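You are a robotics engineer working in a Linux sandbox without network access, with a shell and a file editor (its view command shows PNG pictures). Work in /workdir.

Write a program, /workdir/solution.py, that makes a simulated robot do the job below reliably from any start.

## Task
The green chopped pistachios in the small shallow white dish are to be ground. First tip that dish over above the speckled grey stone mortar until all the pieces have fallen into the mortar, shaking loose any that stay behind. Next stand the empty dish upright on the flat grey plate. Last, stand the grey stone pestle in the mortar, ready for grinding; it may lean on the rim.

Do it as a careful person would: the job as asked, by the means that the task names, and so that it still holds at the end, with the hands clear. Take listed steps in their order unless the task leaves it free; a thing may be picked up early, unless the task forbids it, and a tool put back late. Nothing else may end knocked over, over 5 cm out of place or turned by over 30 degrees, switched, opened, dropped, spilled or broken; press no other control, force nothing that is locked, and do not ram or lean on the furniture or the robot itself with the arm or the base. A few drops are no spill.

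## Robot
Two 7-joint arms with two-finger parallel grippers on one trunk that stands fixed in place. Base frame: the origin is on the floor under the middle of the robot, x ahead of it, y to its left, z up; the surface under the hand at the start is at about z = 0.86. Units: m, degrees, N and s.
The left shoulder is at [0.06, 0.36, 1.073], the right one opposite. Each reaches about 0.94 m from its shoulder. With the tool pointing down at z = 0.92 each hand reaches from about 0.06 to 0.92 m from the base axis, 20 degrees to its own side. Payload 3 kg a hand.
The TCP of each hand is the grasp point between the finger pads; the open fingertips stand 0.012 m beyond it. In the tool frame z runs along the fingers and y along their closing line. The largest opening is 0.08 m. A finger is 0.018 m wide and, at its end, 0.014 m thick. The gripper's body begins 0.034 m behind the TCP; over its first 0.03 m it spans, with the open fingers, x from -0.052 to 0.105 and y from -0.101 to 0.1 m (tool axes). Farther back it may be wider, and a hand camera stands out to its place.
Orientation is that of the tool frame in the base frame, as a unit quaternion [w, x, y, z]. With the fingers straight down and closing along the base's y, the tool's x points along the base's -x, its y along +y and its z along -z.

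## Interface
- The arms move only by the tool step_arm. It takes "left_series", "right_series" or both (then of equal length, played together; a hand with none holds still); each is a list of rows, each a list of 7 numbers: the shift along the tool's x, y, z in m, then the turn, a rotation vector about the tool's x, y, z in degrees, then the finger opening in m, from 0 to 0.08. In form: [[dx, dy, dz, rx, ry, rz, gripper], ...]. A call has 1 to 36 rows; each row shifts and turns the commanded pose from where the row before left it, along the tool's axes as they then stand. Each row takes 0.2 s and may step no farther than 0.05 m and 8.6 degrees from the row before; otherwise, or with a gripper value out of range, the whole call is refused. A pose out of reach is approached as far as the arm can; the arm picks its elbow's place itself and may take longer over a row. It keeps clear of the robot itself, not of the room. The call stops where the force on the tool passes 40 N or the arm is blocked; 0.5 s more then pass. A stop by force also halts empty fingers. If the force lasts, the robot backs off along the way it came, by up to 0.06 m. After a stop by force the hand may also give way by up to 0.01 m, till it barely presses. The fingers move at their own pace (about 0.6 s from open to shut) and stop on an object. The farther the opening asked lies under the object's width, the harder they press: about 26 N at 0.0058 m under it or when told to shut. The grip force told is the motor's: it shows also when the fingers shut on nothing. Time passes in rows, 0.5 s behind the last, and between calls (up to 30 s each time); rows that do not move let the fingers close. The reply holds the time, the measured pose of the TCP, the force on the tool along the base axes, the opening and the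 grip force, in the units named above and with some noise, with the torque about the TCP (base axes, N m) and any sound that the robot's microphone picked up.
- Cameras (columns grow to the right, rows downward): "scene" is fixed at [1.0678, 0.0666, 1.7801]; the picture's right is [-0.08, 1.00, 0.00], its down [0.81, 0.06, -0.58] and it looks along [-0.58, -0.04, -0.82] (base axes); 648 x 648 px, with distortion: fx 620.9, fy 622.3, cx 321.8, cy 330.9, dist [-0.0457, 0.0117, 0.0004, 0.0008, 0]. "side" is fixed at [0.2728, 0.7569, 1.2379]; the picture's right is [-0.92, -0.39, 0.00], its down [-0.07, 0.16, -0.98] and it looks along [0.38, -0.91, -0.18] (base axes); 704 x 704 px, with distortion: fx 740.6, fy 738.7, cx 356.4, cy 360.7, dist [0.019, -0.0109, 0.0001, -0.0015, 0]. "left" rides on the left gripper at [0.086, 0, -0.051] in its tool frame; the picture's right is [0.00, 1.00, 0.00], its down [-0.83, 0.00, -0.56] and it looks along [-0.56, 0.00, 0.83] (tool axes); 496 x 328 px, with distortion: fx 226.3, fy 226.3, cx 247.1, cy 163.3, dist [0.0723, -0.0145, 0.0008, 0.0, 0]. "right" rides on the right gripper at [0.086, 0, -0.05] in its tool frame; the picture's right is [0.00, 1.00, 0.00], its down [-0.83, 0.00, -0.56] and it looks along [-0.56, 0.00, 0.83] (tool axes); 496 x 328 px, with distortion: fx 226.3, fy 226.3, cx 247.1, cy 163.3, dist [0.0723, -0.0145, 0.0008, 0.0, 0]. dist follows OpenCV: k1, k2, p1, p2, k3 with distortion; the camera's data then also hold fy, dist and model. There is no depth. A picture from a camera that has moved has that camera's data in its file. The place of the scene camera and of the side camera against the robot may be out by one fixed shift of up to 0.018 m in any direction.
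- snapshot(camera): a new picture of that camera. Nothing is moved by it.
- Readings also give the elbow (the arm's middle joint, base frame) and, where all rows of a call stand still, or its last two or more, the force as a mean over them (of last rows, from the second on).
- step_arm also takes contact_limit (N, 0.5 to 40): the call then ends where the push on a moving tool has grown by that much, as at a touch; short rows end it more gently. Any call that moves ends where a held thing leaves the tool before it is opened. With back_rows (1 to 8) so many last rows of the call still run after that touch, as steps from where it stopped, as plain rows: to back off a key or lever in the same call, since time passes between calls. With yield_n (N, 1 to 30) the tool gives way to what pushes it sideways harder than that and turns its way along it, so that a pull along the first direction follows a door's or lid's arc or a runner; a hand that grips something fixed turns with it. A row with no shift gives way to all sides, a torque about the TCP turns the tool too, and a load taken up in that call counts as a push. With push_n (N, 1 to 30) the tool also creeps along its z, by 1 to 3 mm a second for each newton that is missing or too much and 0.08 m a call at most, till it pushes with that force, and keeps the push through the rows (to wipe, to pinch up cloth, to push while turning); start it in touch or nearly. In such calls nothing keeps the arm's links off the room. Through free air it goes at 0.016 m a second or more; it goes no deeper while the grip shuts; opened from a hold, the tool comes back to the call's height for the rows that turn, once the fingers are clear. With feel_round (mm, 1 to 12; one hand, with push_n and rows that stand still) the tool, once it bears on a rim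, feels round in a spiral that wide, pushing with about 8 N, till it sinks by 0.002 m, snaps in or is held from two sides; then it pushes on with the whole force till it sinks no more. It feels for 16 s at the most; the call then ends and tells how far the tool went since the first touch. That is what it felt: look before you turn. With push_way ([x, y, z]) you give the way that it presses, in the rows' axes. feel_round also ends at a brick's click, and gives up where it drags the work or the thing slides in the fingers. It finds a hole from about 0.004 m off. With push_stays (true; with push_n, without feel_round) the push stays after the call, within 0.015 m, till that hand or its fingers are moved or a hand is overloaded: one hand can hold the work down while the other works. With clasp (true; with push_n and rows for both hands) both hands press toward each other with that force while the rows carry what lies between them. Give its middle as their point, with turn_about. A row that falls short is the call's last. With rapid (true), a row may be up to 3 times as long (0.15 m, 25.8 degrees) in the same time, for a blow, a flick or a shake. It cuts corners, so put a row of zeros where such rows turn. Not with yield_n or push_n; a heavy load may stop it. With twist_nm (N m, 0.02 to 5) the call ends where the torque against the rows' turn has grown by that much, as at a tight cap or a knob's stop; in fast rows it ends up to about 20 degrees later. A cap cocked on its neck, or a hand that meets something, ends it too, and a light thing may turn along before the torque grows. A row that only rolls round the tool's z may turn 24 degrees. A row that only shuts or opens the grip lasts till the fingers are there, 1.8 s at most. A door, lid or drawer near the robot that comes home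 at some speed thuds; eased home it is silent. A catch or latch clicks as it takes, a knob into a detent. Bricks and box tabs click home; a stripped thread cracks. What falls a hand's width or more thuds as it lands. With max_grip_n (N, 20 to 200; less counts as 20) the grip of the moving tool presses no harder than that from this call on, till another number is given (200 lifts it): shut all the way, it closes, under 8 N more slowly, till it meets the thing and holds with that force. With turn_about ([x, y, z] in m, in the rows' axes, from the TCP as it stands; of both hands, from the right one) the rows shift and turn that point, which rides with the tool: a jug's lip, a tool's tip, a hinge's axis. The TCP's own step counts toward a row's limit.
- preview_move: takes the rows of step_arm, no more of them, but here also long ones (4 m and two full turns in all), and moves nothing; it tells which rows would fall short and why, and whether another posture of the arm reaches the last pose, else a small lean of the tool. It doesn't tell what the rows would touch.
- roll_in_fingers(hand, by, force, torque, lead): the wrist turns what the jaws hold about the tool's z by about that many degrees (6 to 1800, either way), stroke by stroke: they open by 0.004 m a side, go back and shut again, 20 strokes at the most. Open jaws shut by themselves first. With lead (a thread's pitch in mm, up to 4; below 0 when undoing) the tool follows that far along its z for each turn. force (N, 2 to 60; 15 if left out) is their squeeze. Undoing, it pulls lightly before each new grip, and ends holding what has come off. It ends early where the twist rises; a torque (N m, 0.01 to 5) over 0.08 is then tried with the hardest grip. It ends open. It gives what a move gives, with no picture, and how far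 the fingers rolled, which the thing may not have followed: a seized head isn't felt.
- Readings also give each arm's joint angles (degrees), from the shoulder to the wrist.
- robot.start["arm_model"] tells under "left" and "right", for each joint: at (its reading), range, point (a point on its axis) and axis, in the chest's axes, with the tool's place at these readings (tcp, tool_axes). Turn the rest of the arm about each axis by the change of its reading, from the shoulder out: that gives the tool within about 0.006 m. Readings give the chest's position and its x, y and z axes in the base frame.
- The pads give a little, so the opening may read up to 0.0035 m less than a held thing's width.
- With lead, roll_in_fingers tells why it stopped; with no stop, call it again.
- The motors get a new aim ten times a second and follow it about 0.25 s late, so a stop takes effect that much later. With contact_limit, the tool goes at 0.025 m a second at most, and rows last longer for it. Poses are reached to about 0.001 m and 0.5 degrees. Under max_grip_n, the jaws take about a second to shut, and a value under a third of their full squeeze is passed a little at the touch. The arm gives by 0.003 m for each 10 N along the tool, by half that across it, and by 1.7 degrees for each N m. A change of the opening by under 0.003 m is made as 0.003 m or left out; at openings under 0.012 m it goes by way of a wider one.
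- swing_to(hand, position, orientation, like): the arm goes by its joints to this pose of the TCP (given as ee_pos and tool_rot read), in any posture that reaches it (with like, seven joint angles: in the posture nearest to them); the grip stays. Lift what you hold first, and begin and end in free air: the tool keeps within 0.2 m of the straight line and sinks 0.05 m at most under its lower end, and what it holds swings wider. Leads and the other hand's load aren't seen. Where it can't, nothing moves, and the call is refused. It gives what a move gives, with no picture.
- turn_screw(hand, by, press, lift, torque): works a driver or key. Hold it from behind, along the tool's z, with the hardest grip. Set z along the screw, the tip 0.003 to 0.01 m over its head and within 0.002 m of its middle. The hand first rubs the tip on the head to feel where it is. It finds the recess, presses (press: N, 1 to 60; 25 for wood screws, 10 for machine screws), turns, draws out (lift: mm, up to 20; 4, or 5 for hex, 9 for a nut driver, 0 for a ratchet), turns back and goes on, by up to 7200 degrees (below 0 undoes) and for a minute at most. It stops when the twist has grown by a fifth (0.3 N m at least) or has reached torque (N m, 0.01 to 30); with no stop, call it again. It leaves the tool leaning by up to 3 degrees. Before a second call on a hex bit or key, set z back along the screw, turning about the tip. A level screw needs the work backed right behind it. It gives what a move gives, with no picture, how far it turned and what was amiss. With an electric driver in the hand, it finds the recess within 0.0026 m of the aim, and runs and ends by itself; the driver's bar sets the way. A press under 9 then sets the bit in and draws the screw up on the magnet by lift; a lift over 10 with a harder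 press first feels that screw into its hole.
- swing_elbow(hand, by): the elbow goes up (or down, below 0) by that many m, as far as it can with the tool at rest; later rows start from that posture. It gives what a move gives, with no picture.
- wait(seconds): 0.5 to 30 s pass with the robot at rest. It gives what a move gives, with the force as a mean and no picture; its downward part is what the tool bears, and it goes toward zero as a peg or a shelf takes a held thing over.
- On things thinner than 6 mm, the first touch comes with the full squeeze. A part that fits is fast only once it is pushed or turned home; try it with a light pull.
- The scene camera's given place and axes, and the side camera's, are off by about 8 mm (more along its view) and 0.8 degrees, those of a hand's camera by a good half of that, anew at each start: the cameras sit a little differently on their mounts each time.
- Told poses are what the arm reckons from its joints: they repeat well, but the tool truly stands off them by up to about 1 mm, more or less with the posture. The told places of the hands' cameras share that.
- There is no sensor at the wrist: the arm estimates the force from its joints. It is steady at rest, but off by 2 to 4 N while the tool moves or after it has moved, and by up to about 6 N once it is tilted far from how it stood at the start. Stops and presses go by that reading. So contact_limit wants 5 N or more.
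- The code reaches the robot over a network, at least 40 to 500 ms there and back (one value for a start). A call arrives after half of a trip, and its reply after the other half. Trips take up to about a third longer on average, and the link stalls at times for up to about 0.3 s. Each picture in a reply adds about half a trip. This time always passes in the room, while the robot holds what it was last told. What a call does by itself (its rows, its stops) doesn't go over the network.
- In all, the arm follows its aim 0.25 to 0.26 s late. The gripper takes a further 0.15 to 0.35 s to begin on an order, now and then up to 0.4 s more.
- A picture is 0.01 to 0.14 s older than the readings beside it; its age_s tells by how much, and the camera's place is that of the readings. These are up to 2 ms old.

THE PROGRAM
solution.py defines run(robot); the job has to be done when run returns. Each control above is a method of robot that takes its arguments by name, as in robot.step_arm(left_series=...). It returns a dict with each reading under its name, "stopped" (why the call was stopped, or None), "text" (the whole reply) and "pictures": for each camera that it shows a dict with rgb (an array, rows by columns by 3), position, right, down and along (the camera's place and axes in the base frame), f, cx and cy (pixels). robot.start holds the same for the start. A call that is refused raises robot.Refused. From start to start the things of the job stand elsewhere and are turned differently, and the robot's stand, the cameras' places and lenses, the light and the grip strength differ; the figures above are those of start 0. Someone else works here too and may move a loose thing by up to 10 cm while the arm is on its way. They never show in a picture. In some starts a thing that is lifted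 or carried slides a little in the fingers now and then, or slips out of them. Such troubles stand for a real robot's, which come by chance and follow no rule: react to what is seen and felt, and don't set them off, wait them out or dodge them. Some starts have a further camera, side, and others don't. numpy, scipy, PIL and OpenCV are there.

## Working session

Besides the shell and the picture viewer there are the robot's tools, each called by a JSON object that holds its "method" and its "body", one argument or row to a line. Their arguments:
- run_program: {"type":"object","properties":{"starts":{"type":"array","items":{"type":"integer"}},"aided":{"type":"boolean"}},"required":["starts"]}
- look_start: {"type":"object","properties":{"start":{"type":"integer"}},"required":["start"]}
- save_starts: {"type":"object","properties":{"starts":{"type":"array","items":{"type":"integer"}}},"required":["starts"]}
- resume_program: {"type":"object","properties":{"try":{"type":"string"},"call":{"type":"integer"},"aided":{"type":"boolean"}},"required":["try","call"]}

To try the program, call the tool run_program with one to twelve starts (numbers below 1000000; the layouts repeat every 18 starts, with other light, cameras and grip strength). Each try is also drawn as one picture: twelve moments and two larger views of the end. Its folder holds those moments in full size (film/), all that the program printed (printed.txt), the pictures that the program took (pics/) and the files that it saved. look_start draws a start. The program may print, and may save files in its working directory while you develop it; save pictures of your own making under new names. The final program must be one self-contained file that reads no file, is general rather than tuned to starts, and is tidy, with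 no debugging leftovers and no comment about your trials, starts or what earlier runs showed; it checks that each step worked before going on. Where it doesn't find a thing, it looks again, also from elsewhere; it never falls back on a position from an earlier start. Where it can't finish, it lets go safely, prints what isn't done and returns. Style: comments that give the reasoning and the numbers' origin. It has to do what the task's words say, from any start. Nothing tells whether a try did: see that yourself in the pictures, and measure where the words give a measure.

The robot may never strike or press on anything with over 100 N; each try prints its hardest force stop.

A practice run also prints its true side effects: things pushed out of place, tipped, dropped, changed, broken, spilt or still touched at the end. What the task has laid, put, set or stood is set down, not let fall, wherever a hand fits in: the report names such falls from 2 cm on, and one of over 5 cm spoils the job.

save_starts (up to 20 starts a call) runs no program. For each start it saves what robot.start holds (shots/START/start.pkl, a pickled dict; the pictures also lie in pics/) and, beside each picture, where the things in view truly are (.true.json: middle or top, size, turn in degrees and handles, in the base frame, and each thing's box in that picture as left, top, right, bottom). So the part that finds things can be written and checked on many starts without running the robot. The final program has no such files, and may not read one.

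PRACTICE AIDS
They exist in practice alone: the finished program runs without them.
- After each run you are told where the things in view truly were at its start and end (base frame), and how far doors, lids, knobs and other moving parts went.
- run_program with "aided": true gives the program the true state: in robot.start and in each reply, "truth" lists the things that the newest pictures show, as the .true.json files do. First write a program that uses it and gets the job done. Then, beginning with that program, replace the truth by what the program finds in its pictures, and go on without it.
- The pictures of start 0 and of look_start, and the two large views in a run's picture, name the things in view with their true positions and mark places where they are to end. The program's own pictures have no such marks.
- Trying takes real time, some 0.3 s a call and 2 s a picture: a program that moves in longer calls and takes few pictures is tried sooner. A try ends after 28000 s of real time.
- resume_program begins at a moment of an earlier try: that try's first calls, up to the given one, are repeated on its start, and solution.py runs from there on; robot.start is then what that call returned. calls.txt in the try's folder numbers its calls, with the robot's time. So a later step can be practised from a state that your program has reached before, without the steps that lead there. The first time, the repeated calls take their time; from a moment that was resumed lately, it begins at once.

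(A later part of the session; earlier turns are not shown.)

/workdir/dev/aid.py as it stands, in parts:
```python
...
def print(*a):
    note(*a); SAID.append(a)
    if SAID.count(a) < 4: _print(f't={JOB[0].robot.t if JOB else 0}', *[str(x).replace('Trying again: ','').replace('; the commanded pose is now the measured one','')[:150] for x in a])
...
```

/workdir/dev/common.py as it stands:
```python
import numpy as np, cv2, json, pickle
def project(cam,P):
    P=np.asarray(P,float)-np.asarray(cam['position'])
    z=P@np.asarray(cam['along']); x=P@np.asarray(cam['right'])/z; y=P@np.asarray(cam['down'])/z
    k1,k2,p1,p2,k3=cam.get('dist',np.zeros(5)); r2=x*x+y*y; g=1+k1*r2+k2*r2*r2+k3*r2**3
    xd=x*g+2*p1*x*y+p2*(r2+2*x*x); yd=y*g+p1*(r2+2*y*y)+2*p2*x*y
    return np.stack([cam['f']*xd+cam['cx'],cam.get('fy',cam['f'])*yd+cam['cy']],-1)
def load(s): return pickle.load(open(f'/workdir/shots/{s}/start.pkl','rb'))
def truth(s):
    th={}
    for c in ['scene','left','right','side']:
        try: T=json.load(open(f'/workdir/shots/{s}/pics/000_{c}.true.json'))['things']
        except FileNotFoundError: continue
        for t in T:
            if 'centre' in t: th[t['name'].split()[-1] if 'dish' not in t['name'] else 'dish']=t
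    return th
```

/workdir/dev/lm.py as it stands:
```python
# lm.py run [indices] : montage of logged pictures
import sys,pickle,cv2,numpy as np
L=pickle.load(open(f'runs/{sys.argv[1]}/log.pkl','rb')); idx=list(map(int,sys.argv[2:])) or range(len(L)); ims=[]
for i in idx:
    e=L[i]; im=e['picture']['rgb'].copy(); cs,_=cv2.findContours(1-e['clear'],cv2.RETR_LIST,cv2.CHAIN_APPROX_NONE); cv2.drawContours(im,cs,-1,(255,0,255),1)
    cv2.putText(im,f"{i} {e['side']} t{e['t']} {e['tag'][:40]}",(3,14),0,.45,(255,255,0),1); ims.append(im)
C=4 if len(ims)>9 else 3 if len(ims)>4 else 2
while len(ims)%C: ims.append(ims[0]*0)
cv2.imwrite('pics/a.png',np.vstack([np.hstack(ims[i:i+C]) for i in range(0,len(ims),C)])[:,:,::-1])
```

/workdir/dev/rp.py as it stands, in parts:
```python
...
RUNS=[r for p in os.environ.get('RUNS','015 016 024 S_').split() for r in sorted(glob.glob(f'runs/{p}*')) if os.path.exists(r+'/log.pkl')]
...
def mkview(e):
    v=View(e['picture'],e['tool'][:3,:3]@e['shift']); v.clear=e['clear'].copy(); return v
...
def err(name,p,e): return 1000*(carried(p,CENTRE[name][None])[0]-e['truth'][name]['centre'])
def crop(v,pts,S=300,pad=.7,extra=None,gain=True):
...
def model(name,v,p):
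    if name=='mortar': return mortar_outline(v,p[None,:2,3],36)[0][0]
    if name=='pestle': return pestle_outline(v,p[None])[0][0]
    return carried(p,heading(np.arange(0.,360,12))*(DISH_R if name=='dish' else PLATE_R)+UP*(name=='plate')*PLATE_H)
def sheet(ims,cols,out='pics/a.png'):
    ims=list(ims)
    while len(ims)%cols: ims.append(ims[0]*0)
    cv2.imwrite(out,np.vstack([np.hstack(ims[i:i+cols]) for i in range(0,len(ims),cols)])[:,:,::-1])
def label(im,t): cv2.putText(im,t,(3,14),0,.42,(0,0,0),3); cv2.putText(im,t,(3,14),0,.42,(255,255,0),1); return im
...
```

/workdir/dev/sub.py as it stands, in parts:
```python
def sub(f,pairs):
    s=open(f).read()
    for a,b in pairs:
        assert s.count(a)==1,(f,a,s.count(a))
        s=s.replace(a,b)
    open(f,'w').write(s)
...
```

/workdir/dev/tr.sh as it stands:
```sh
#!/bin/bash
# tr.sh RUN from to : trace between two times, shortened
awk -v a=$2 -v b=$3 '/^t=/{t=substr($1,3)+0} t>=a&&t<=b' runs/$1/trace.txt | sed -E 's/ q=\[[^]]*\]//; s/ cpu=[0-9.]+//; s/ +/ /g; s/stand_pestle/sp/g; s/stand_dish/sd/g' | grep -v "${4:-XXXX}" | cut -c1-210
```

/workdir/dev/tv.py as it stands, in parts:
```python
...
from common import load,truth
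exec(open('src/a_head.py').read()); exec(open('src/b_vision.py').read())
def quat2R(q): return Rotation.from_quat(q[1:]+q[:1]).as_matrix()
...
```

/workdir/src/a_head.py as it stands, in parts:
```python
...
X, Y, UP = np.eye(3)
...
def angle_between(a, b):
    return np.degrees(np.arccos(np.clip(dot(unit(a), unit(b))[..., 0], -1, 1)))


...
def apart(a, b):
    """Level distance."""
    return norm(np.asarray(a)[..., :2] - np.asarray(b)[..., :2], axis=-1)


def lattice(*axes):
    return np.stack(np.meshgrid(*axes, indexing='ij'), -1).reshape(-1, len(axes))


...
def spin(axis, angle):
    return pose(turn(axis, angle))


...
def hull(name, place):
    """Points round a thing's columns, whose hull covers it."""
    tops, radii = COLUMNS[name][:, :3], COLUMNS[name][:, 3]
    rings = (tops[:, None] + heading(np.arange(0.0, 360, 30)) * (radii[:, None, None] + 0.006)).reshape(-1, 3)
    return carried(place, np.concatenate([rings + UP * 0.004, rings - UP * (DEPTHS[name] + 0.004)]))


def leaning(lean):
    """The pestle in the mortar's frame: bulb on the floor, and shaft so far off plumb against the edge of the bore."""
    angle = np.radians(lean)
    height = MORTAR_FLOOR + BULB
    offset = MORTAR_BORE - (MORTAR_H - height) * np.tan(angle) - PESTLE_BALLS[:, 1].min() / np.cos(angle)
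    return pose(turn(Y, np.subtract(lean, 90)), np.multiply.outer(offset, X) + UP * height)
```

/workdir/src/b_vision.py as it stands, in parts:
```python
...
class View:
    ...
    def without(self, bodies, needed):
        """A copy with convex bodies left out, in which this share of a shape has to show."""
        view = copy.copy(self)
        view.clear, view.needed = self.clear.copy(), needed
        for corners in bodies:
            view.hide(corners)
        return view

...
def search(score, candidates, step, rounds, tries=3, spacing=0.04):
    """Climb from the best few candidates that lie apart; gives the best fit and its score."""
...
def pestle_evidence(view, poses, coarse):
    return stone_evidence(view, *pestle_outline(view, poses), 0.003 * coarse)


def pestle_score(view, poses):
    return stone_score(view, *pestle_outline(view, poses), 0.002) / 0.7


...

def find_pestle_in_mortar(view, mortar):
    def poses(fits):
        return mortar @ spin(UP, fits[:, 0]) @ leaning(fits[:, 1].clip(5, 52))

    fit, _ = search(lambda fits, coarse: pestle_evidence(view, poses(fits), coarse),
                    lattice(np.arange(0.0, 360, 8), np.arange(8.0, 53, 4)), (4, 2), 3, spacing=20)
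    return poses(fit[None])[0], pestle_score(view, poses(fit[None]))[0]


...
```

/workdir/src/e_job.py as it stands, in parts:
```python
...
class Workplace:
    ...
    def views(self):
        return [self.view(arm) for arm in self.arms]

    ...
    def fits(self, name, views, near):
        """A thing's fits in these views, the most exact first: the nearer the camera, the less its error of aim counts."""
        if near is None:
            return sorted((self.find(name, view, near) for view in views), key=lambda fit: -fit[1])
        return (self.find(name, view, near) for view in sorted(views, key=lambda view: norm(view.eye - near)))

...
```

```bash
cd /workdir && dev/tr.sh 027_start65 120 200; python3 - <<'E'
import pickle
L=pickle.load(open('runs/027_start65/log.pkl','rb')); print(len(L))
E
```

```text
t=123.0 l take<slide_pestle<sp n=14 p=[0.7353, 0.2252, 0.8827] w=0.0294 G=28.7 F=[-0.5, -1.9, 0.3] held err=[ 3.3 2.1 -2.6] tilt=6 
t=124.4 l grip<release<slide_pestle<sp n=1 p=[0.7354, 0.2252, 0.8828] w=0.0664 G=0.0 F=[-0.5, -1.8, 2.1] 
t=126.0 l release<slide_pestle<sp n=5 p=[0.7339, 0.2362, 0.9305] w=0.0664 G=0.0 F=[0.8, -0.9, -0.5] 
t=127.6 l release<slide_pestle<sp n=5 p=[0.733, 0.2366, 1.0199] w=0.0664 G=0.1 F=[-0.1, -0.7, -1.1] 
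 find pestle #28 left q=1.30 err=[ 0.3 -1.3 -1.9] p=[0.696 0.256 0.88 ]
t=130.7 r stand_by<set_out<take<sp n=9 p=[0.6845, -0.2216, 1.1765] w=0.08 G=0.1 F=[-3.8, -4.4, 1.5] 
t=133.4 l set_out<take<sp n=10 p=[0.7914, 0.1823, 1.0118] w=0.0664 G=0.0 F=[-0.4, -0.5, 1.8] 
t=134.4 l grip<take<sp n=1 p=[0.7912, 0.1822, 1.0114] w=0.0564 G=0.1 F=[-0.2, -0.3, 1.6] 
 find pestle #30 left q=1.37 err=[-2.2 1.7 -1.9] p=[0.695 0.26 0.88 ]
t=136.3 l take<sp n=5 p=[0.7859, 0.187, 0.9164] w=0.0564 G=0.0 F=[-0.7, -0.8, 1.6] 
 find pestle #31 left q=1.38 err=[-0.8 2.2 -1.9] p=[0.696 0.26 0.88 ]
t=137.4 l take<sp n=1 p=[0.7869, 0.1876, 0.9164] w=0.0564 G=0.1 F=[-0.9, -1.2, 1.6] 
t=139.6 l take<sp n=7 p=[0.7862, 0.1883, 0.8766] w=0.0564 G=0.1 F=[-1.4, 0.0, 2.8] 
t=142.0 l grip<take<sp n=1 p=[0.7862, 0.1882, 0.8767] w=0.0272 G=17.2 F=[-1.1, 0.1, 2.2] 
t=143.8 l take<sp n=36 p=[0.7839, 0.1905, 0.9088] w=0.0152 G=0.0 F=[-0.5, -0.1, -0.1] held err=[ 28.1 -21.5 -32.6] tilt=0 stopped in row 7 (left hand): the held thing left the tool; the commanded pose is now th
Trying again: the left arm stopped: stopped in row 7 (left hand): the held thing left the tool; the commanded pose is now the measured one.
t=146.8 l recover n=12 p=[0.7234, 0.2053, 1.1366] w=0.0 G=23.3 F=[-0.2, 0.5, 0.0] held err=[-32.4 -6.7 195.2] tilt=0 
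t=151.6 l set_out<carry<sp n=20 p=[0.684, 0.0276, 1.1152] w=0.0 G=23.0 F=[-0.3, -0.6, 2.2] held err=[ -56.3 -202.2 171.7] tilt=0 
Trying again: the pestle has slipped out.
 find pestle #32 left q=0.00 err=[-685.5 -223. -879. ] p=[0. 0. 0.]
 find pestle #33 right q=1.26 err=[ -44.4 -202. 59.3] p=[0.653 0.02 0.904]
t=153.2 l swing_home<retire<inspect n=3 p=[0.6836, 0.0274, 1.1587] w=0.0 G=23.0 F=[-0.8, -0.6, 1.6] 
t=155.7 swing left None
t=158.9 swing right None
 find dish #35 right q=1.73 err=[ 2.1 -1.2 3. ] p=[ 0.61 -0.301 0.898]
 find mortar #37 right q=1.83 err=[ 1.8 -0.5 0. ] p=[0.688 0.021 0.86 ]
 find pestle #39 right q=0.00 err=[-685.5 -223. -879. ] p=[0. 0. 0.]
 find pestle #38 left q=0.16 err=[-104. -227. -1.9] p=[0.596 0.034 0.88 ]
t=163.2 l stand_by<set_out<locate n=9 p=[0.3803, 0.4808, 1.2232] w=0.0 G=22.8 F=[0.5, -2.6, -0.1] 
t=166.4 r set_out<locate n=9 p=[0.5355, 0.02, 1.1354] w=0.08 G=0.1 F=[-1.8, -2.4, -1.1] 
 find pestle #40 right q=0.05 err=[-138.4 -191. 57. ] p=[0.604 0.032 0.88 ]
t=170.1 r stand_by<set_out<locate n=9 p=[0.5465, -0.1926, 1.2737] w=0.08 G=0.0 F=[-1.4, -1.1, 0.7] 
t=174.4 l set_out<locate n=18 p=[0.6148, 0.1611, 1.1331] w=0.0 G=22.5 F=[-0.2, -0.1, 1.1] 
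 find pestle #41 left q=0.00 err=[-108.4 -180. 57. ] p=[0.634 0.043 0.88 ]
t=177.4 r set_out<locate n=9 p=[0.6159, -0.1188, 1.1347] w=0.08 G=0.1 F=[-0.2, -3.6, 0.5] 
 find pestle #42 right q=1.08 err=[ -70.4 -181.8 66.2] p=[0.695 0.011 0.904]
 find plate #44 right q=0.05 err=[153. 138.8 0. ] p=[ 0.764 -0.161 0.86 ]
 find plate #43 left q=1.25 err=[ -2. -11.2 0. ] p=[ 0.609 -0.311 0.86 ]
t=179.0 l swing_home<retire n=2 p=[0.6146, 0.161, 1.1603] w=0.0 G=23.1 F=[1.3, -1.0, -0.9] 
t=181.3 swing left None
t=182.5 r swing_home<retire n=2 p=[0.6162, -0.1197, 1.1606] w=0.08 G=0.0 F=[-1.1, -2.2, 1.0] 
t=184.8 swing right None
The job is done.
45
```

```bash
cd /workdir && python3 dev/lm.py 027_start65 32 33 38 39 40 41 42
```

```text
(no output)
```

View /workdir/pics/a.png

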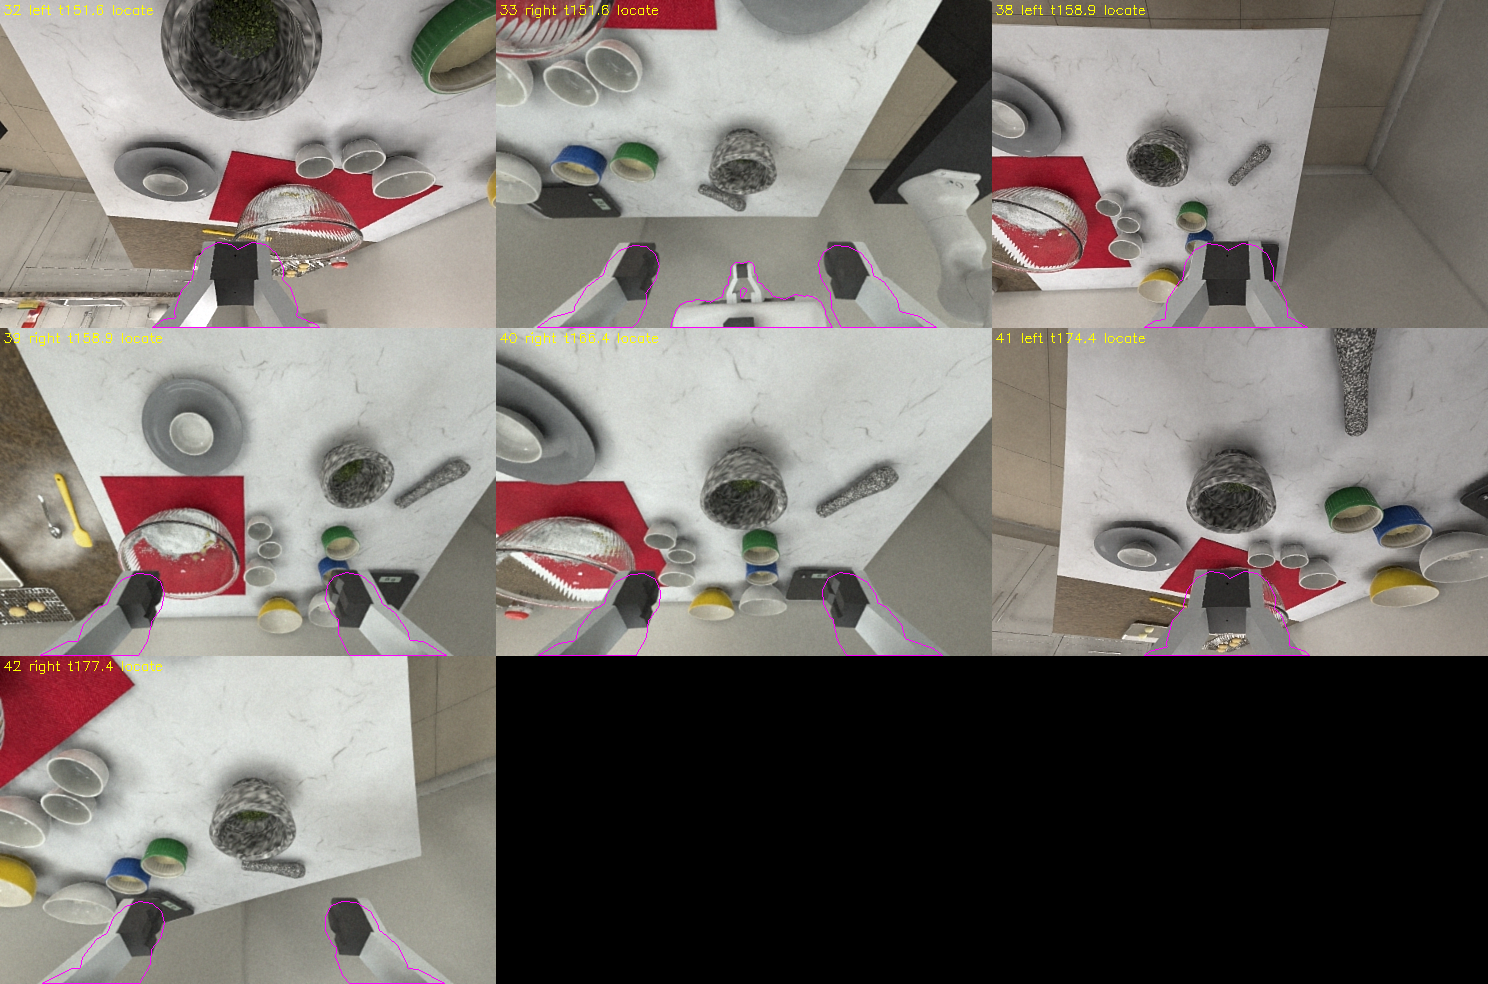

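```bash
cd /workdir && cat dev/sub.py && python3 - <<'E'
exec(open('dev/sub.py').read())
sub('src/b_vision.py',[('''def find_pestle_in_mortar(view, mortar):
    def poses(fits):
        return mortar @ spin(UP, fits[:, 0]) @ leaning(fits[:, 1].clip(5, 52))

    fit, _ = search(lambda fits, coarse: pestle_evidence(view, poses(fits), coarse),
                    lattice(np.arange(0.0, 360, 8), np.arange(8.0, 53, 4)), (4, 2), 3, spacing=20)
    return poses(fit[None])[0], pestle_score(view, poses(fit[None]))[0]
''','''def find_pestle_in_mortar(views, mortar):
    """The one leaning pose that suits all these views."""
    def poses(fits):
        return mortar @ spin(UP, fits[:, 0]) @ leaning(fits[:, 1].clip(5, 52))

    fit, _ = search(lambda fits, coarse: sum(pestle_evidence(view, poses(fits), coarse) for view in views),
                    lattice(np.arange(0.0, 360, 8), np.arange(8.0, 53, 4)), (4, 2), 3, spacing=20)
    return poses(fit[None])[0], min(pestle_score(view, poses(fit[None]))[0] for view in views)
''')])
E
cat > dev/pair.py <<'E'
exec(open('dev/rp.py').read())
from multiprocessing import Pool
def one(r):
    L=pickle.load(open(r+'/log.pkl','rb')); out=[]; groups={}
    for i,e in enumerate(L):
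        T=e['truth']
        if 'pestle' not in T or 'mortar' not in T: continue
        st=[c[3] for c in e['calls']]
        if not st or 'mortar' not in st[-1]['at'] or st[-1]['held']: continue
        m=st[-1]['at']['mortar']
        if apart(m[:3,3],T['mortar']['centre'])>.02: continue
        inside=apart(T['pestle']['centre'],T['mortar']['centre'])<.05
        v=mkview(e).without([hull('mortar',m)],.25); p,q=find_pestle_in_mortar([v],m)
        out.append(('single',r[5:],i,inside,q,0,norm(err('pestle',p,e))))
        if q>=float(os.environ.get('Q',1)): groups.setdefault((inside,tuple(np.round(np.array(T['pestle']['centre'])/.02))),[]).append((i,v,m,e,q))
    for (inside,_),g in groups.items():
        for a,b in itertools.combinations(g,2):
            m=b[2]; c=m[:3,3]+UP*.14; p,q=find_pestle_in_mortar([a[1],b[1]],m)
            out.append(('pair',r[5:],(a[0],b[0]),inside,q,angle_between(a[1].eye-c,b[1].eye-c),norm(err('pestle',p,b[3]))))
    return out
with Pool(2) as P: R=sum(P.map(one,RUNS,1),[])
pickle.dump(R,open('/tmp/pair.pkl','wb'))
for k in('single','pair'):
  for ins in(True,False):
    A=[x for x in R if x[0]==k and x[3]==ins]; print(k,ins,len(A),np.round(np.percentile([x[4] for x in A],[0,10,25,50,75,90,99,100]),2) if A else '')
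print([(x[1],x[2],round(x[4],2),round(x[5])) for x in R if not x[3] and x[4]>.6])
print([(x[1],x[2],round(x[4],2),round(x[5]),round(x[6])) for x in R if x[3] and x[0]=='pair' and x[4]<1.1])
print([(x[1],x[2],round(x[4],2)) for x in R if x[3] and x[0]=='single' and x[4]<1.1])
E
export OMP_NUM_THREADS=1; time RUNS="025 026 027" Q=0.7 python3 dev/pair.py
```

```text
def sub(f,pairs):
    s=open(f).read()
    for a,b in pairs:
        assert s.count(a)==1,(f,a,s.count(a))
        s=s.replace(a,b)
    open(f,'w').write(s)
def cut(f,a,b,new):
    s=open(f).read(); i=s.index(a); j=s.index(b,i); open(f,'w').write(s[:i]+new+s[j:])
single True 279 [0.   0.   0.   0.47 1.32 1.42 1.43 1.43]
single False 267 [0.   0.   0.   0.   0.09 0.68 1.25 1.38]
pair True 719 [0.   0.91 1.24 1.3  1.41 1.43 1.43 1.43]
pair False 21 [0.   0.   0.   0.01 0.41 0.93 1.06 1.08]
[('025_start54', 2, np.float64(0.66), 0), ('025_start56', 1, np.float64(0.68), 0), ('025_start58', 27, np.float64(0.77), 0), ('025_start58', 30, np.float64(0.76), 0), ('025_start59', 1, np.float64(1.19), 0), ('025_start59', 3, np.float64(1.21), 0), ('025_start59', 21, np.float64(0.74), 0), ('026_start59', 1, np.float64(1.19), 0), ('026_start59', 3, np.float64(1.24), 0), ('026_start60', 1, np.float64(0.82), 0), ('026_start61', 1, np.float64(0.91), 0), ('026_start61', 2, np.float64(0.68), 0), ('026_start65', 1, np.float64(1.25), 0), ('027_start59', 1, np.float64(1.2), 0), ('027_start59', 3, np.float64(1.25), 0), ('027_start59', 21, np.float64(0.67), 0), ('027_start65', 1, np.float64(1.25), 0), ('027_start65', 33, np.float64(1.26), 0), ('027_start65', 35, np.float64(0.9), 0), ('027_start65', 37, np.float64(1.0), 0), ('027_start65', 39, np.float64(0.94), 0), ('027_start65', 42, np.float64(1.08), 0), ('027_start65', 44, np.float64(1.08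), 0), ('027_start65', (35, 37), np.float64(0.93), 0), ('027_start65', (35, 39), np.float64(0.92), 0), ('027_start65', (37, 39), np.float64(0.93), 0), ('027_start65', (42, 44), np.float64(1.08), 0), ('027_start66', 1, np.float64(0.83), 0), ('027_start68', 1, np.float64(0.76), 0), ('027_start69', 1, np.float64(0.9), 0), ('027_start69', 22, np.float64(0.85), 0), ('027_start69', 33, np.float64(0.89), 0), ('027_start70', 0, np.float64(1.09), 0), ('027_start70', 1, np.float64(1.38), 0), ('027_start70', 19, np.float64(0.68), 0), ('027_start70', 21, np.float64(0.61), 0), ('027_start70', (0, 1), np.float64(0.95), 56), ('027_start71', 1, np.float64(0.67), 0)]
[('025_start54', (30, 40), np.float64(0.89), 20, 4), ('025_start54', (37, 40), np.float64(0.87), 70, 4), ('025_start54', (39, 40), np.float64(0.86), 70, 4), ('025_start54', (40, 43), np.float64(0.92), 19, 7), ('025_start54', (40, 46), np.float64(0.91), 19, 5), ('025_start54', (40, 49), np.float64(0.91), 19, 5), ('025_start54', (40, 52), np.float64(0.89), 19, 5), ('025_start54', (40, 55), np.float64(0.91), 19, 5), ('025_start54', (40, 58), np.float64(0.91), 19, 5), ('025_start54', (40, 61), np.float64(0.92), 19, 7), ('025_start54', (40, 64), np.float64(0.92), 19, 7), ('025_start54', (40, 67), np.float64(0.91), 19, 5), ('025_start54', (40, 70), np.float64(0.91), 19, 5), ('025_start54', (40, 73), np.float64(0.91), 19, 5), ('025_start54', (40, 76), np.float64(0.91), 19, 5), ('025_start54', (40, 79), np.float64(0.91), 19, 5), ('025_start54', (40, 82), np.float64(0.91), 19, 5), ('025_start54', (40, 85), np.float64(0.91), 19, 5), ('025_start54', (40, 88), np.float64(0.91), 19, 5), ('025_start54', (40, 91), np.float64(0.91), 19, 5), ('025_start54', (40, 94), np.float64(0.91), 19, 5), ('025_start54', (40, 97), np.float64(0.91), 19, 5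), ('025_start54', (40, 100), np.float64(0.91), 19, 5), ('025_start55', (28, 37), np.float64(1.09), 68, 2), ('025_start55', (28, 39), np.float64(1.09), 68, 2), ('025_start56', (27, 29), np.float64(0.99), 41, 3), ('025_start56', (27, 31), np.float64(0.99), 41, 3), ('025_start56', (27, 33), np.float64(0.97), 41, 3), ('025_start56', (27, 35), np.float64(0.97), 41, 3), ('025_start56', (27, 38), np.float64(0.97), 41, 3), ('025_start56', (27, 41), np.float64(0.97), 41, 3), ('025_start56', (27, 44), np.float64(0.97), 41, 3), ('025_start56', (27, 47), np.float64(0.97), 41, 3), ('025_start56', (27, 50), np.float64(0.97), 41, 3), ('025_start57', (48, 49), np.float64(0.76), 76, 6), ('025_start57', (48, 58), np.float64(0.74), 75, 3), ('025_start57', (48, 59), np.float64(0.74), 75, 3), ('025_start57', (49, 58), np.float64(0.87), 2, 3), ('025_start57', (49, 59), np.float64(0.87), 2, 3), ('025_start58', (42, 49), np.float64(0.84), 33, 7), ('025_start58', (42, 50), np.float64(0.82), 29, 5), ('025_start58', (42, 51), np.float64(0.8), 23, 6), ('025_start58', (42, 52), np.float64(0.86), 23, 6), ('025_start58', (49, 50), np.float64(0.82), 51, 4), ('025_start58', (49, 51), np.float64(0.93), 41, 3), ('025_start58', (49, 52), np.float64(0.94), 41, 3), ('025_start58', (50, 51), np.float64(0.82), 51, 4), ('025_start58', (50, 52), np.float64(0.82), 51, 4), ('026_start59', (28, 29), np.float64(0.0), 102, 6), ('026_start59', (28, 31), np.float64(0.0), 96, 52), ('026_start59', (28, 33), np.float64(0.0), 96, 52), ('026_start59', (28, 35), np.float64(0.0), 96, 7), ('026_start59', (28, 36), np.float64(0.0), 98, 3), ('026_start59', (28, 38), np.float64(0.0), 98, 3), ('026_start59', (29, 31), np.float64(0.21), 42, 5), ('026_start59', (29, 33), np.float64(0.21), 42, 5), ('026_start59', (29, 35), np.float64(0.21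), 42, 4), ('026_start59', (31, 33), np.float64(0.79), 0, 8), ('026_start59', (31, 35), np.float64(0.63), 0, 8), ('026_start59', (31, 36), np.float64(0.21), 36, 4), ('026_start59', (31, 38), np.float64(0.21), 36, 4), ('026_start59', (33, 35), np.float64(0.63), 0, 7), ('026_start59', (33, 36), np.float64(0.21), 36, 4), ('026_start59', (33, 38), np.float64(0.21), 36, 4), ('026_start59', (35, 36), np.float64(0.21), 36, 4), ('026_start59', (35, 38), np.float64(0.21), 36, 4), ('026_start62', (27, 30), np.float64(0.95), 33, 2), ('026_start62', (27, 33), np.float64(0.0), 97, 3), ('026_start62', (27, 39), np.float64(0.97), 32, 7), ('026_start62', (27, 41), np.float64(0.94), 32, 8), ('026_start62', (30, 33), np.float64(0.0), 89, 4), ('026_start62', (33, 39), np.float64(0.0), 89, 9), ('026_start62', (33, 41), np.float64(0.0), 89, 9), ('026_start64', (32, 33), np.float64(0.89), 0, 13), ('026_start64', (32, 34), np.float64(0.85), 74, 6), ('026_start64', (33, 34), np.float64(0.85), 74, 6), ('026_start64', (34, 39), np.float64(1.01), 84, 6), ('027_start59', (28, 29), np.float64(0.0), 117, 2), ('027_start59', (28, 31), np.float64(0.0), 100, 25), ('027_start59', (28, 33), np.float64(0.0), 100, 25), ('027_start59', (28, 34), np.float64(0.0), 45, 32), ('027_start59', (28, 35), np.float64(0.0), 100, 24), ('027_start59', (28, 37), np.float64(0.0), 100, 24), ('027_start59', (29, 31), np.float64(0.44), 24, 1), ('027_start59', (29, 33), np.float64(0.44), 24, 1), ('027_start59', (29, 35), np.float64(0.44), 24, 2), ('027_start59', (29, 37), np.float64(0.44), 24, 2), ('027_start59', (31, 33), np.float64(0.79), 0, 25), ('027_start59', (31, 34), np.float64(0.44), 77, 2), ('027_start59', (31, 35), np.float64(0.79), 0, 24), ('027_start59', (31, 37), np.float64(0.79), 0, 24), ('027_start59', (33, 34),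 np.float64(0.44), 77, 2), ('027_start59', (33, 35), np.float64(0.79), 0, 24), ('027_start59', (33, 37), np.float64(0.79), 0, 24), ('027_start59', (34, 35), np.float64(0.44), 77, 2), ('027_start59', (34, 37), np.float64(0.44), 77, 2), ('027_start59', (35, 37), np.float64(0.79), 0, 24), ('027_start66', (32, 35), np.float64(1.08), 74, 2), ('027_start66', (32, 37), np.float64(1.06), 74, 3), ('027_start66', (34, 35), np.float64(1.08), 55, 2), ('027_start66', (34, 37), np.float64(1.03), 55, 2), ('027_start66', (35, 37), np.float64(1.1), 0, 10), ('027_start66', (35, 40), np.float64(1.08), 55, 2), ('027_start66', (37, 40), np.float64(1.03), 55, 2), ('027_start67', (26, 28), np.float64(0.72), 46, 2), ('027_start67', (26, 30), np.float64(0.83), 50, 2), ('027_start67', (26, 37), np.float64(0.77), 47, 2), ('027_start67', (28, 30), np.float64(0.89), 29, 3), ('027_start67', (28, 37), np.float64(0.85), 1, 2), ('027_start67', (30, 37), np.float64(0.93), 28, 3)]
[('025_start54', 29, np.float64(0.47)), ('025_start54', 32, np.float64(0.11)), ('025_start54', 33, np.float64(0.0)), ('025_start54', 35, np.float64(0.0)), ('025_start54', 36, np.float64(0.44)), ('025_start54', 38, np.float64(0.0)), ('025_start54', 40, np.float64(1.06)), ('025_start54', 41, np.float64(0.0)), ('025_start54', 42, np.float64(0.0)), ('025_start54', 44, np.float64(0.0)), ('025_start54', 45, np.float64(0.0)), ('025_start54', 47, np.float64(0.0)), ('025_start54', 48, np.float64(0.0)), ('025_start54', 50, np.float64(0.0)), ('025_start54', 51, np.float64(0.0)), ('025_start54', 53, np.float64(0.0)), ('025_start54', 54, np.float64(0.0)), ('025_start54', 56, np.float64(0.0)), ('025_start54', 57, np.float64(0.0)), ('025_start54', 59, np.float64(0.0)), ('025_start54', 60, np.float64(0.0)), ('025_start54', 62, np.float64(0.0)),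 ('025_start54', 63, np.float64(0.0)), ('025_start54', 65, np.float64(0.0)), ('025_start54', 66, np.float64(0.0)), ('025_start54', 68, np.float64(0.0)), ('025_start54', 69, np.float64(0.0)), ('025_start54', 71, np.float64(0.0)), ('025_start54', 72, np.float64(0.0)), ('025_start54', 74, np.float64(0.0)), ('025_start54', 75, np.float64(0.0)), ('025_start54', 77, np.float64(0.0)), ('025_start54', 78, np.float64(0.0)), ('025_start54', 80, np.float64(0.0)), ('025_start54', 81, np.float64(0.0)), ('025_start54', 83, np.float64(0.0)), ('025_start54', 84, np.float64(0.0)), ('025_start54', 86, np.float64(0.0)), ('025_start54', 87, np.float64(0.0)), ('025_start54', 89, np.float64(0.0)), ('025_start54', 90, np.float64(0.0)), ('025_start54', 92, np.float64(0.0)), ('025_start54', 93, np.float64(0.0)), ('025_start54', 95, np.float64(0.0)), ('025_start54', 96, np.float64(0.0)), ('025_start54', 98, np.float64(0.0)), ('025_start54', 99, np.float64(0.0)), ('025_start54', 101, np.float64(0.0)), ('025_start55', 30, np.float64(0.43)), ('025_start55', 31, np.float64(0.0)), ('025_start55', 32, np.float64(0.44)), ('025_start55', 33, np.float64(0.0)), ('025_start55', 34, np.float64(0.57)), ('025_start55', 35, np.float64(0.0)), ('025_start55', 36, np.float64(0.62)), ('025_start56', 26, np.float64(0.44)), ('025_start56', 36, np.float64(0.14)), ('025_start56', 37, np.float64(0.19)), ('025_start56', 39, np.float64(0.3)), ('025_start56', 40, np.float64(0.29)), ('025_start56', 42, np.float64(0.16)), ('025_start56', 43, np.float64(0.28)), ('025_start56', 45, np.float64(0.29)), ('025_start56', 46, np.float64(0.07)), ('025_start56', 48, np.float64(0.07)), ('025_start56', 49, np.float64(0.07)), ('025_start56', 51, np.float64(0.0)), ('025_start56', 52, np.float64(0.0)), ('025_start56', 54, np.float64(0.0)),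 ('025_start56', 55, np.float64(0.0)), ('025_start56', 57, np.float64(0.0)), ('025_start56', 58, np.float64(0.0)), ('025_start56', 60, np.float64(0.0)), ('025_start56', 61, np.float64(0.0)), ('025_start56', 63, np.float64(0.0)), ('025_start56', 64, np.float64(0.0)), ('025_start56', 66, np.float64(0.0)), ('025_start56', 67, np.float64(0.0)), ('025_start56', 69, np.float64(0.0)), ('025_start56', 70, np.float64(0.0)), ('025_start56', 72, np.float64(0.0)), ('025_start56', 73, np.float64(0.0)), ('025_start56', 75, np.float64(0.0)), ('025_start56', 76, np.float64(0.0)), ('025_start56', 78, np.float64(0.0)), ('025_start56', 79, np.float64(0.0)), ('025_start56', 81, np.float64(0.0)), ('025_start56', 82, np.float64(0.0)), ('025_start56', 84, np.float64(0.0)), ('025_start56', 85, np.float64(0.0)), ('025_start56', 87, np.float64(0.0)), ('025_start56', 88, np.float64(0.0)), ('025_start56', 90, np.float64(0.0)), ('025_start56', 91, np.float64(0.0)), ('025_start56', 93, np.float64(0.0)), ('025_start56', 94, np.float64(0.0)), ('025_start56', 96, np.float64(0.0)), ('025_start57', 45, np.float64(0.46)), ('025_start57', 46, np.float64(0.57)), ('025_start57', 47, np.float64(0.47)), ('025_start57', 48, np.float64(0.76)), ('025_start57', 49, np.float64(1.05)), ('025_start57', 51, np.float64(0.58)), ('025_start57', 52, np.float64(0.55)), ('025_start57', 54, np.float64(0.64)), ('025_start57', 55, np.float64(0.54)), ('025_start57', 56, np.float64(0.69)), ('025_start57', 57, np.float64(0.46)), ('025_start57', 60, np.float64(0.52)), ('025_start58', 40, np.float64(0.47)), ('025_start58', 41, np.float64(0.31)), ('025_start58', 44, np.float64(0.0)), ('025_start58', 46, np.float64(0.0)), ('025_start58', 47, np.float64(0.7)), ('025_start58', 48, np.float64(0.0)), ('025_start58', 49, np.float64(0.91)),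 ('025_start58', 50, np.float64(0.82)), ('026_start59', 28, np.float64(0.93)), ('026_start59', 31, np.float64(0.79)), ('026_start59', 33, np.float64(0.79)), ('026_start59', 34, np.float64(0.0)), ('026_start59', 35, np.float64(0.79)), ('026_start59', 37, np.float64(0.0)), ('026_start59', 39, np.float64(0.46)), ('026_start60', 31, np.float64(0.4)), ('026_start61', 34, np.float64(0.39)), ('026_start61', 40, np.float64(0.49)), ('026_start62', 26, np.float64(0.0)), ('026_start62', 27, np.float64(0.93)), ('026_start62', 28, np.float64(0.17)), ('026_start62', 29, np.float64(0.39)), ('026_start62', 32, np.float64(0.0)), ('026_start62', 33, np.float64(0.95)), ('026_start62', 35, np.float64(0.49)), ('026_start62', 36, np.float64(0.0)), ('026_start62', 37, np.float64(0.27)), ('026_start62', 38, np.float64(0.35)), ('026_start62', 40, np.float64(0.36)), ('026_start63', 30, np.float64(0.0)), ('026_start63', 33, np.float64(0.0)), ('026_start63', 35, np.float64(0.0)), ('026_start63', 36, np.float64(0.0)), ('026_start63', 37, np.float64(0.0)), ('026_start63', 38, np.float64(0.03)), ('026_start63', 39, np.float64(0.51)), ('026_start63', 41, np.float64(0.43)), ('026_start64', 30, np.float64(0.0)), ('026_start64', 32, np.float64(0.89)), ('026_start64', 33, np.float64(0.89)), ('026_start64', 36, np.float64(0.02)), ('026_start64', 38, np.float64(0.02)), ('026_start64', 40, np.float64(0.0)), ('026_start64', 42, np.float64(0.0)), ('026_start65', 108, np.float64(1.04)), ('026_start65', 111, np.float64(0.0)), ('026_start65', 113, np.float64(0.0)), ('026_start65', 115, np.float64(0.0)), ('026_start65', 117, np.float64(0.0)), ('027_start59', 28, np.float64(0.76)), ('027_start59', 31, np.float64(0.79)), ('027_start59', 33, np.float64(0.79)), ('027_start59', 35, np.float64(0.79)), ('027_start59', 37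, np.float64(0.79)), ('027_start66', 31, np.float64(0.0)), ('027_start67', 26, np.float64(0.76)), ('027_start67', 27, np.float64(0.34)), ('027_start67', 28, np.float64(0.96)), ('027_start67', 29, np.float64(0.43)), ('027_start67', 30, np.float64(1.03)), ('027_start67', 32, np.float64(0.3)), ('027_start67', 33, np.float64(0.55)), ('027_start67', 35, np.float64(0.55)), ('027_start67', 36, np.float64(0.28)), ('027_start67', 37, np.float64(1.01)), ('027_start67', 39, np.float64(0.21)), ('027_start68', 28, np.float64(0.0)), ('027_start68', 31, np.float64(0.04)), ('027_start68', 37, np.float64(0.0))]
real	0m52.261s
user	1m41.365s
sys	0m0.694s
```

```bash
cd /workdir && cat > /tmp/s.py <<'E'
exec(open('dev/rp.py').read())
ims=[]
for r,idx in (('027_start70',(0,1)),('027_start59',(1,28,29,31)),('027_start67',(26,27,28,29)),('026_start63',(39,41))):
    L=pickle.load(open(f'runs/{r}/log.pkl','rb'))
    for i in idx:
        e=L[i]; m=[c[3] for c in e['calls']][-1]['at']['mortar']; v=mkview(e).without([hull('mortar',m)],.25); p,q=find_pestle_in_mortar([v],m)
        ims.append(label(crop(v,model('pestle',v,p),S=360,pad=1.3),f'{r} #{i} q{q:.2f}'))
sheet(ims,4)
E
python3 /tmp/s.py
```

```text
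(no output)
```

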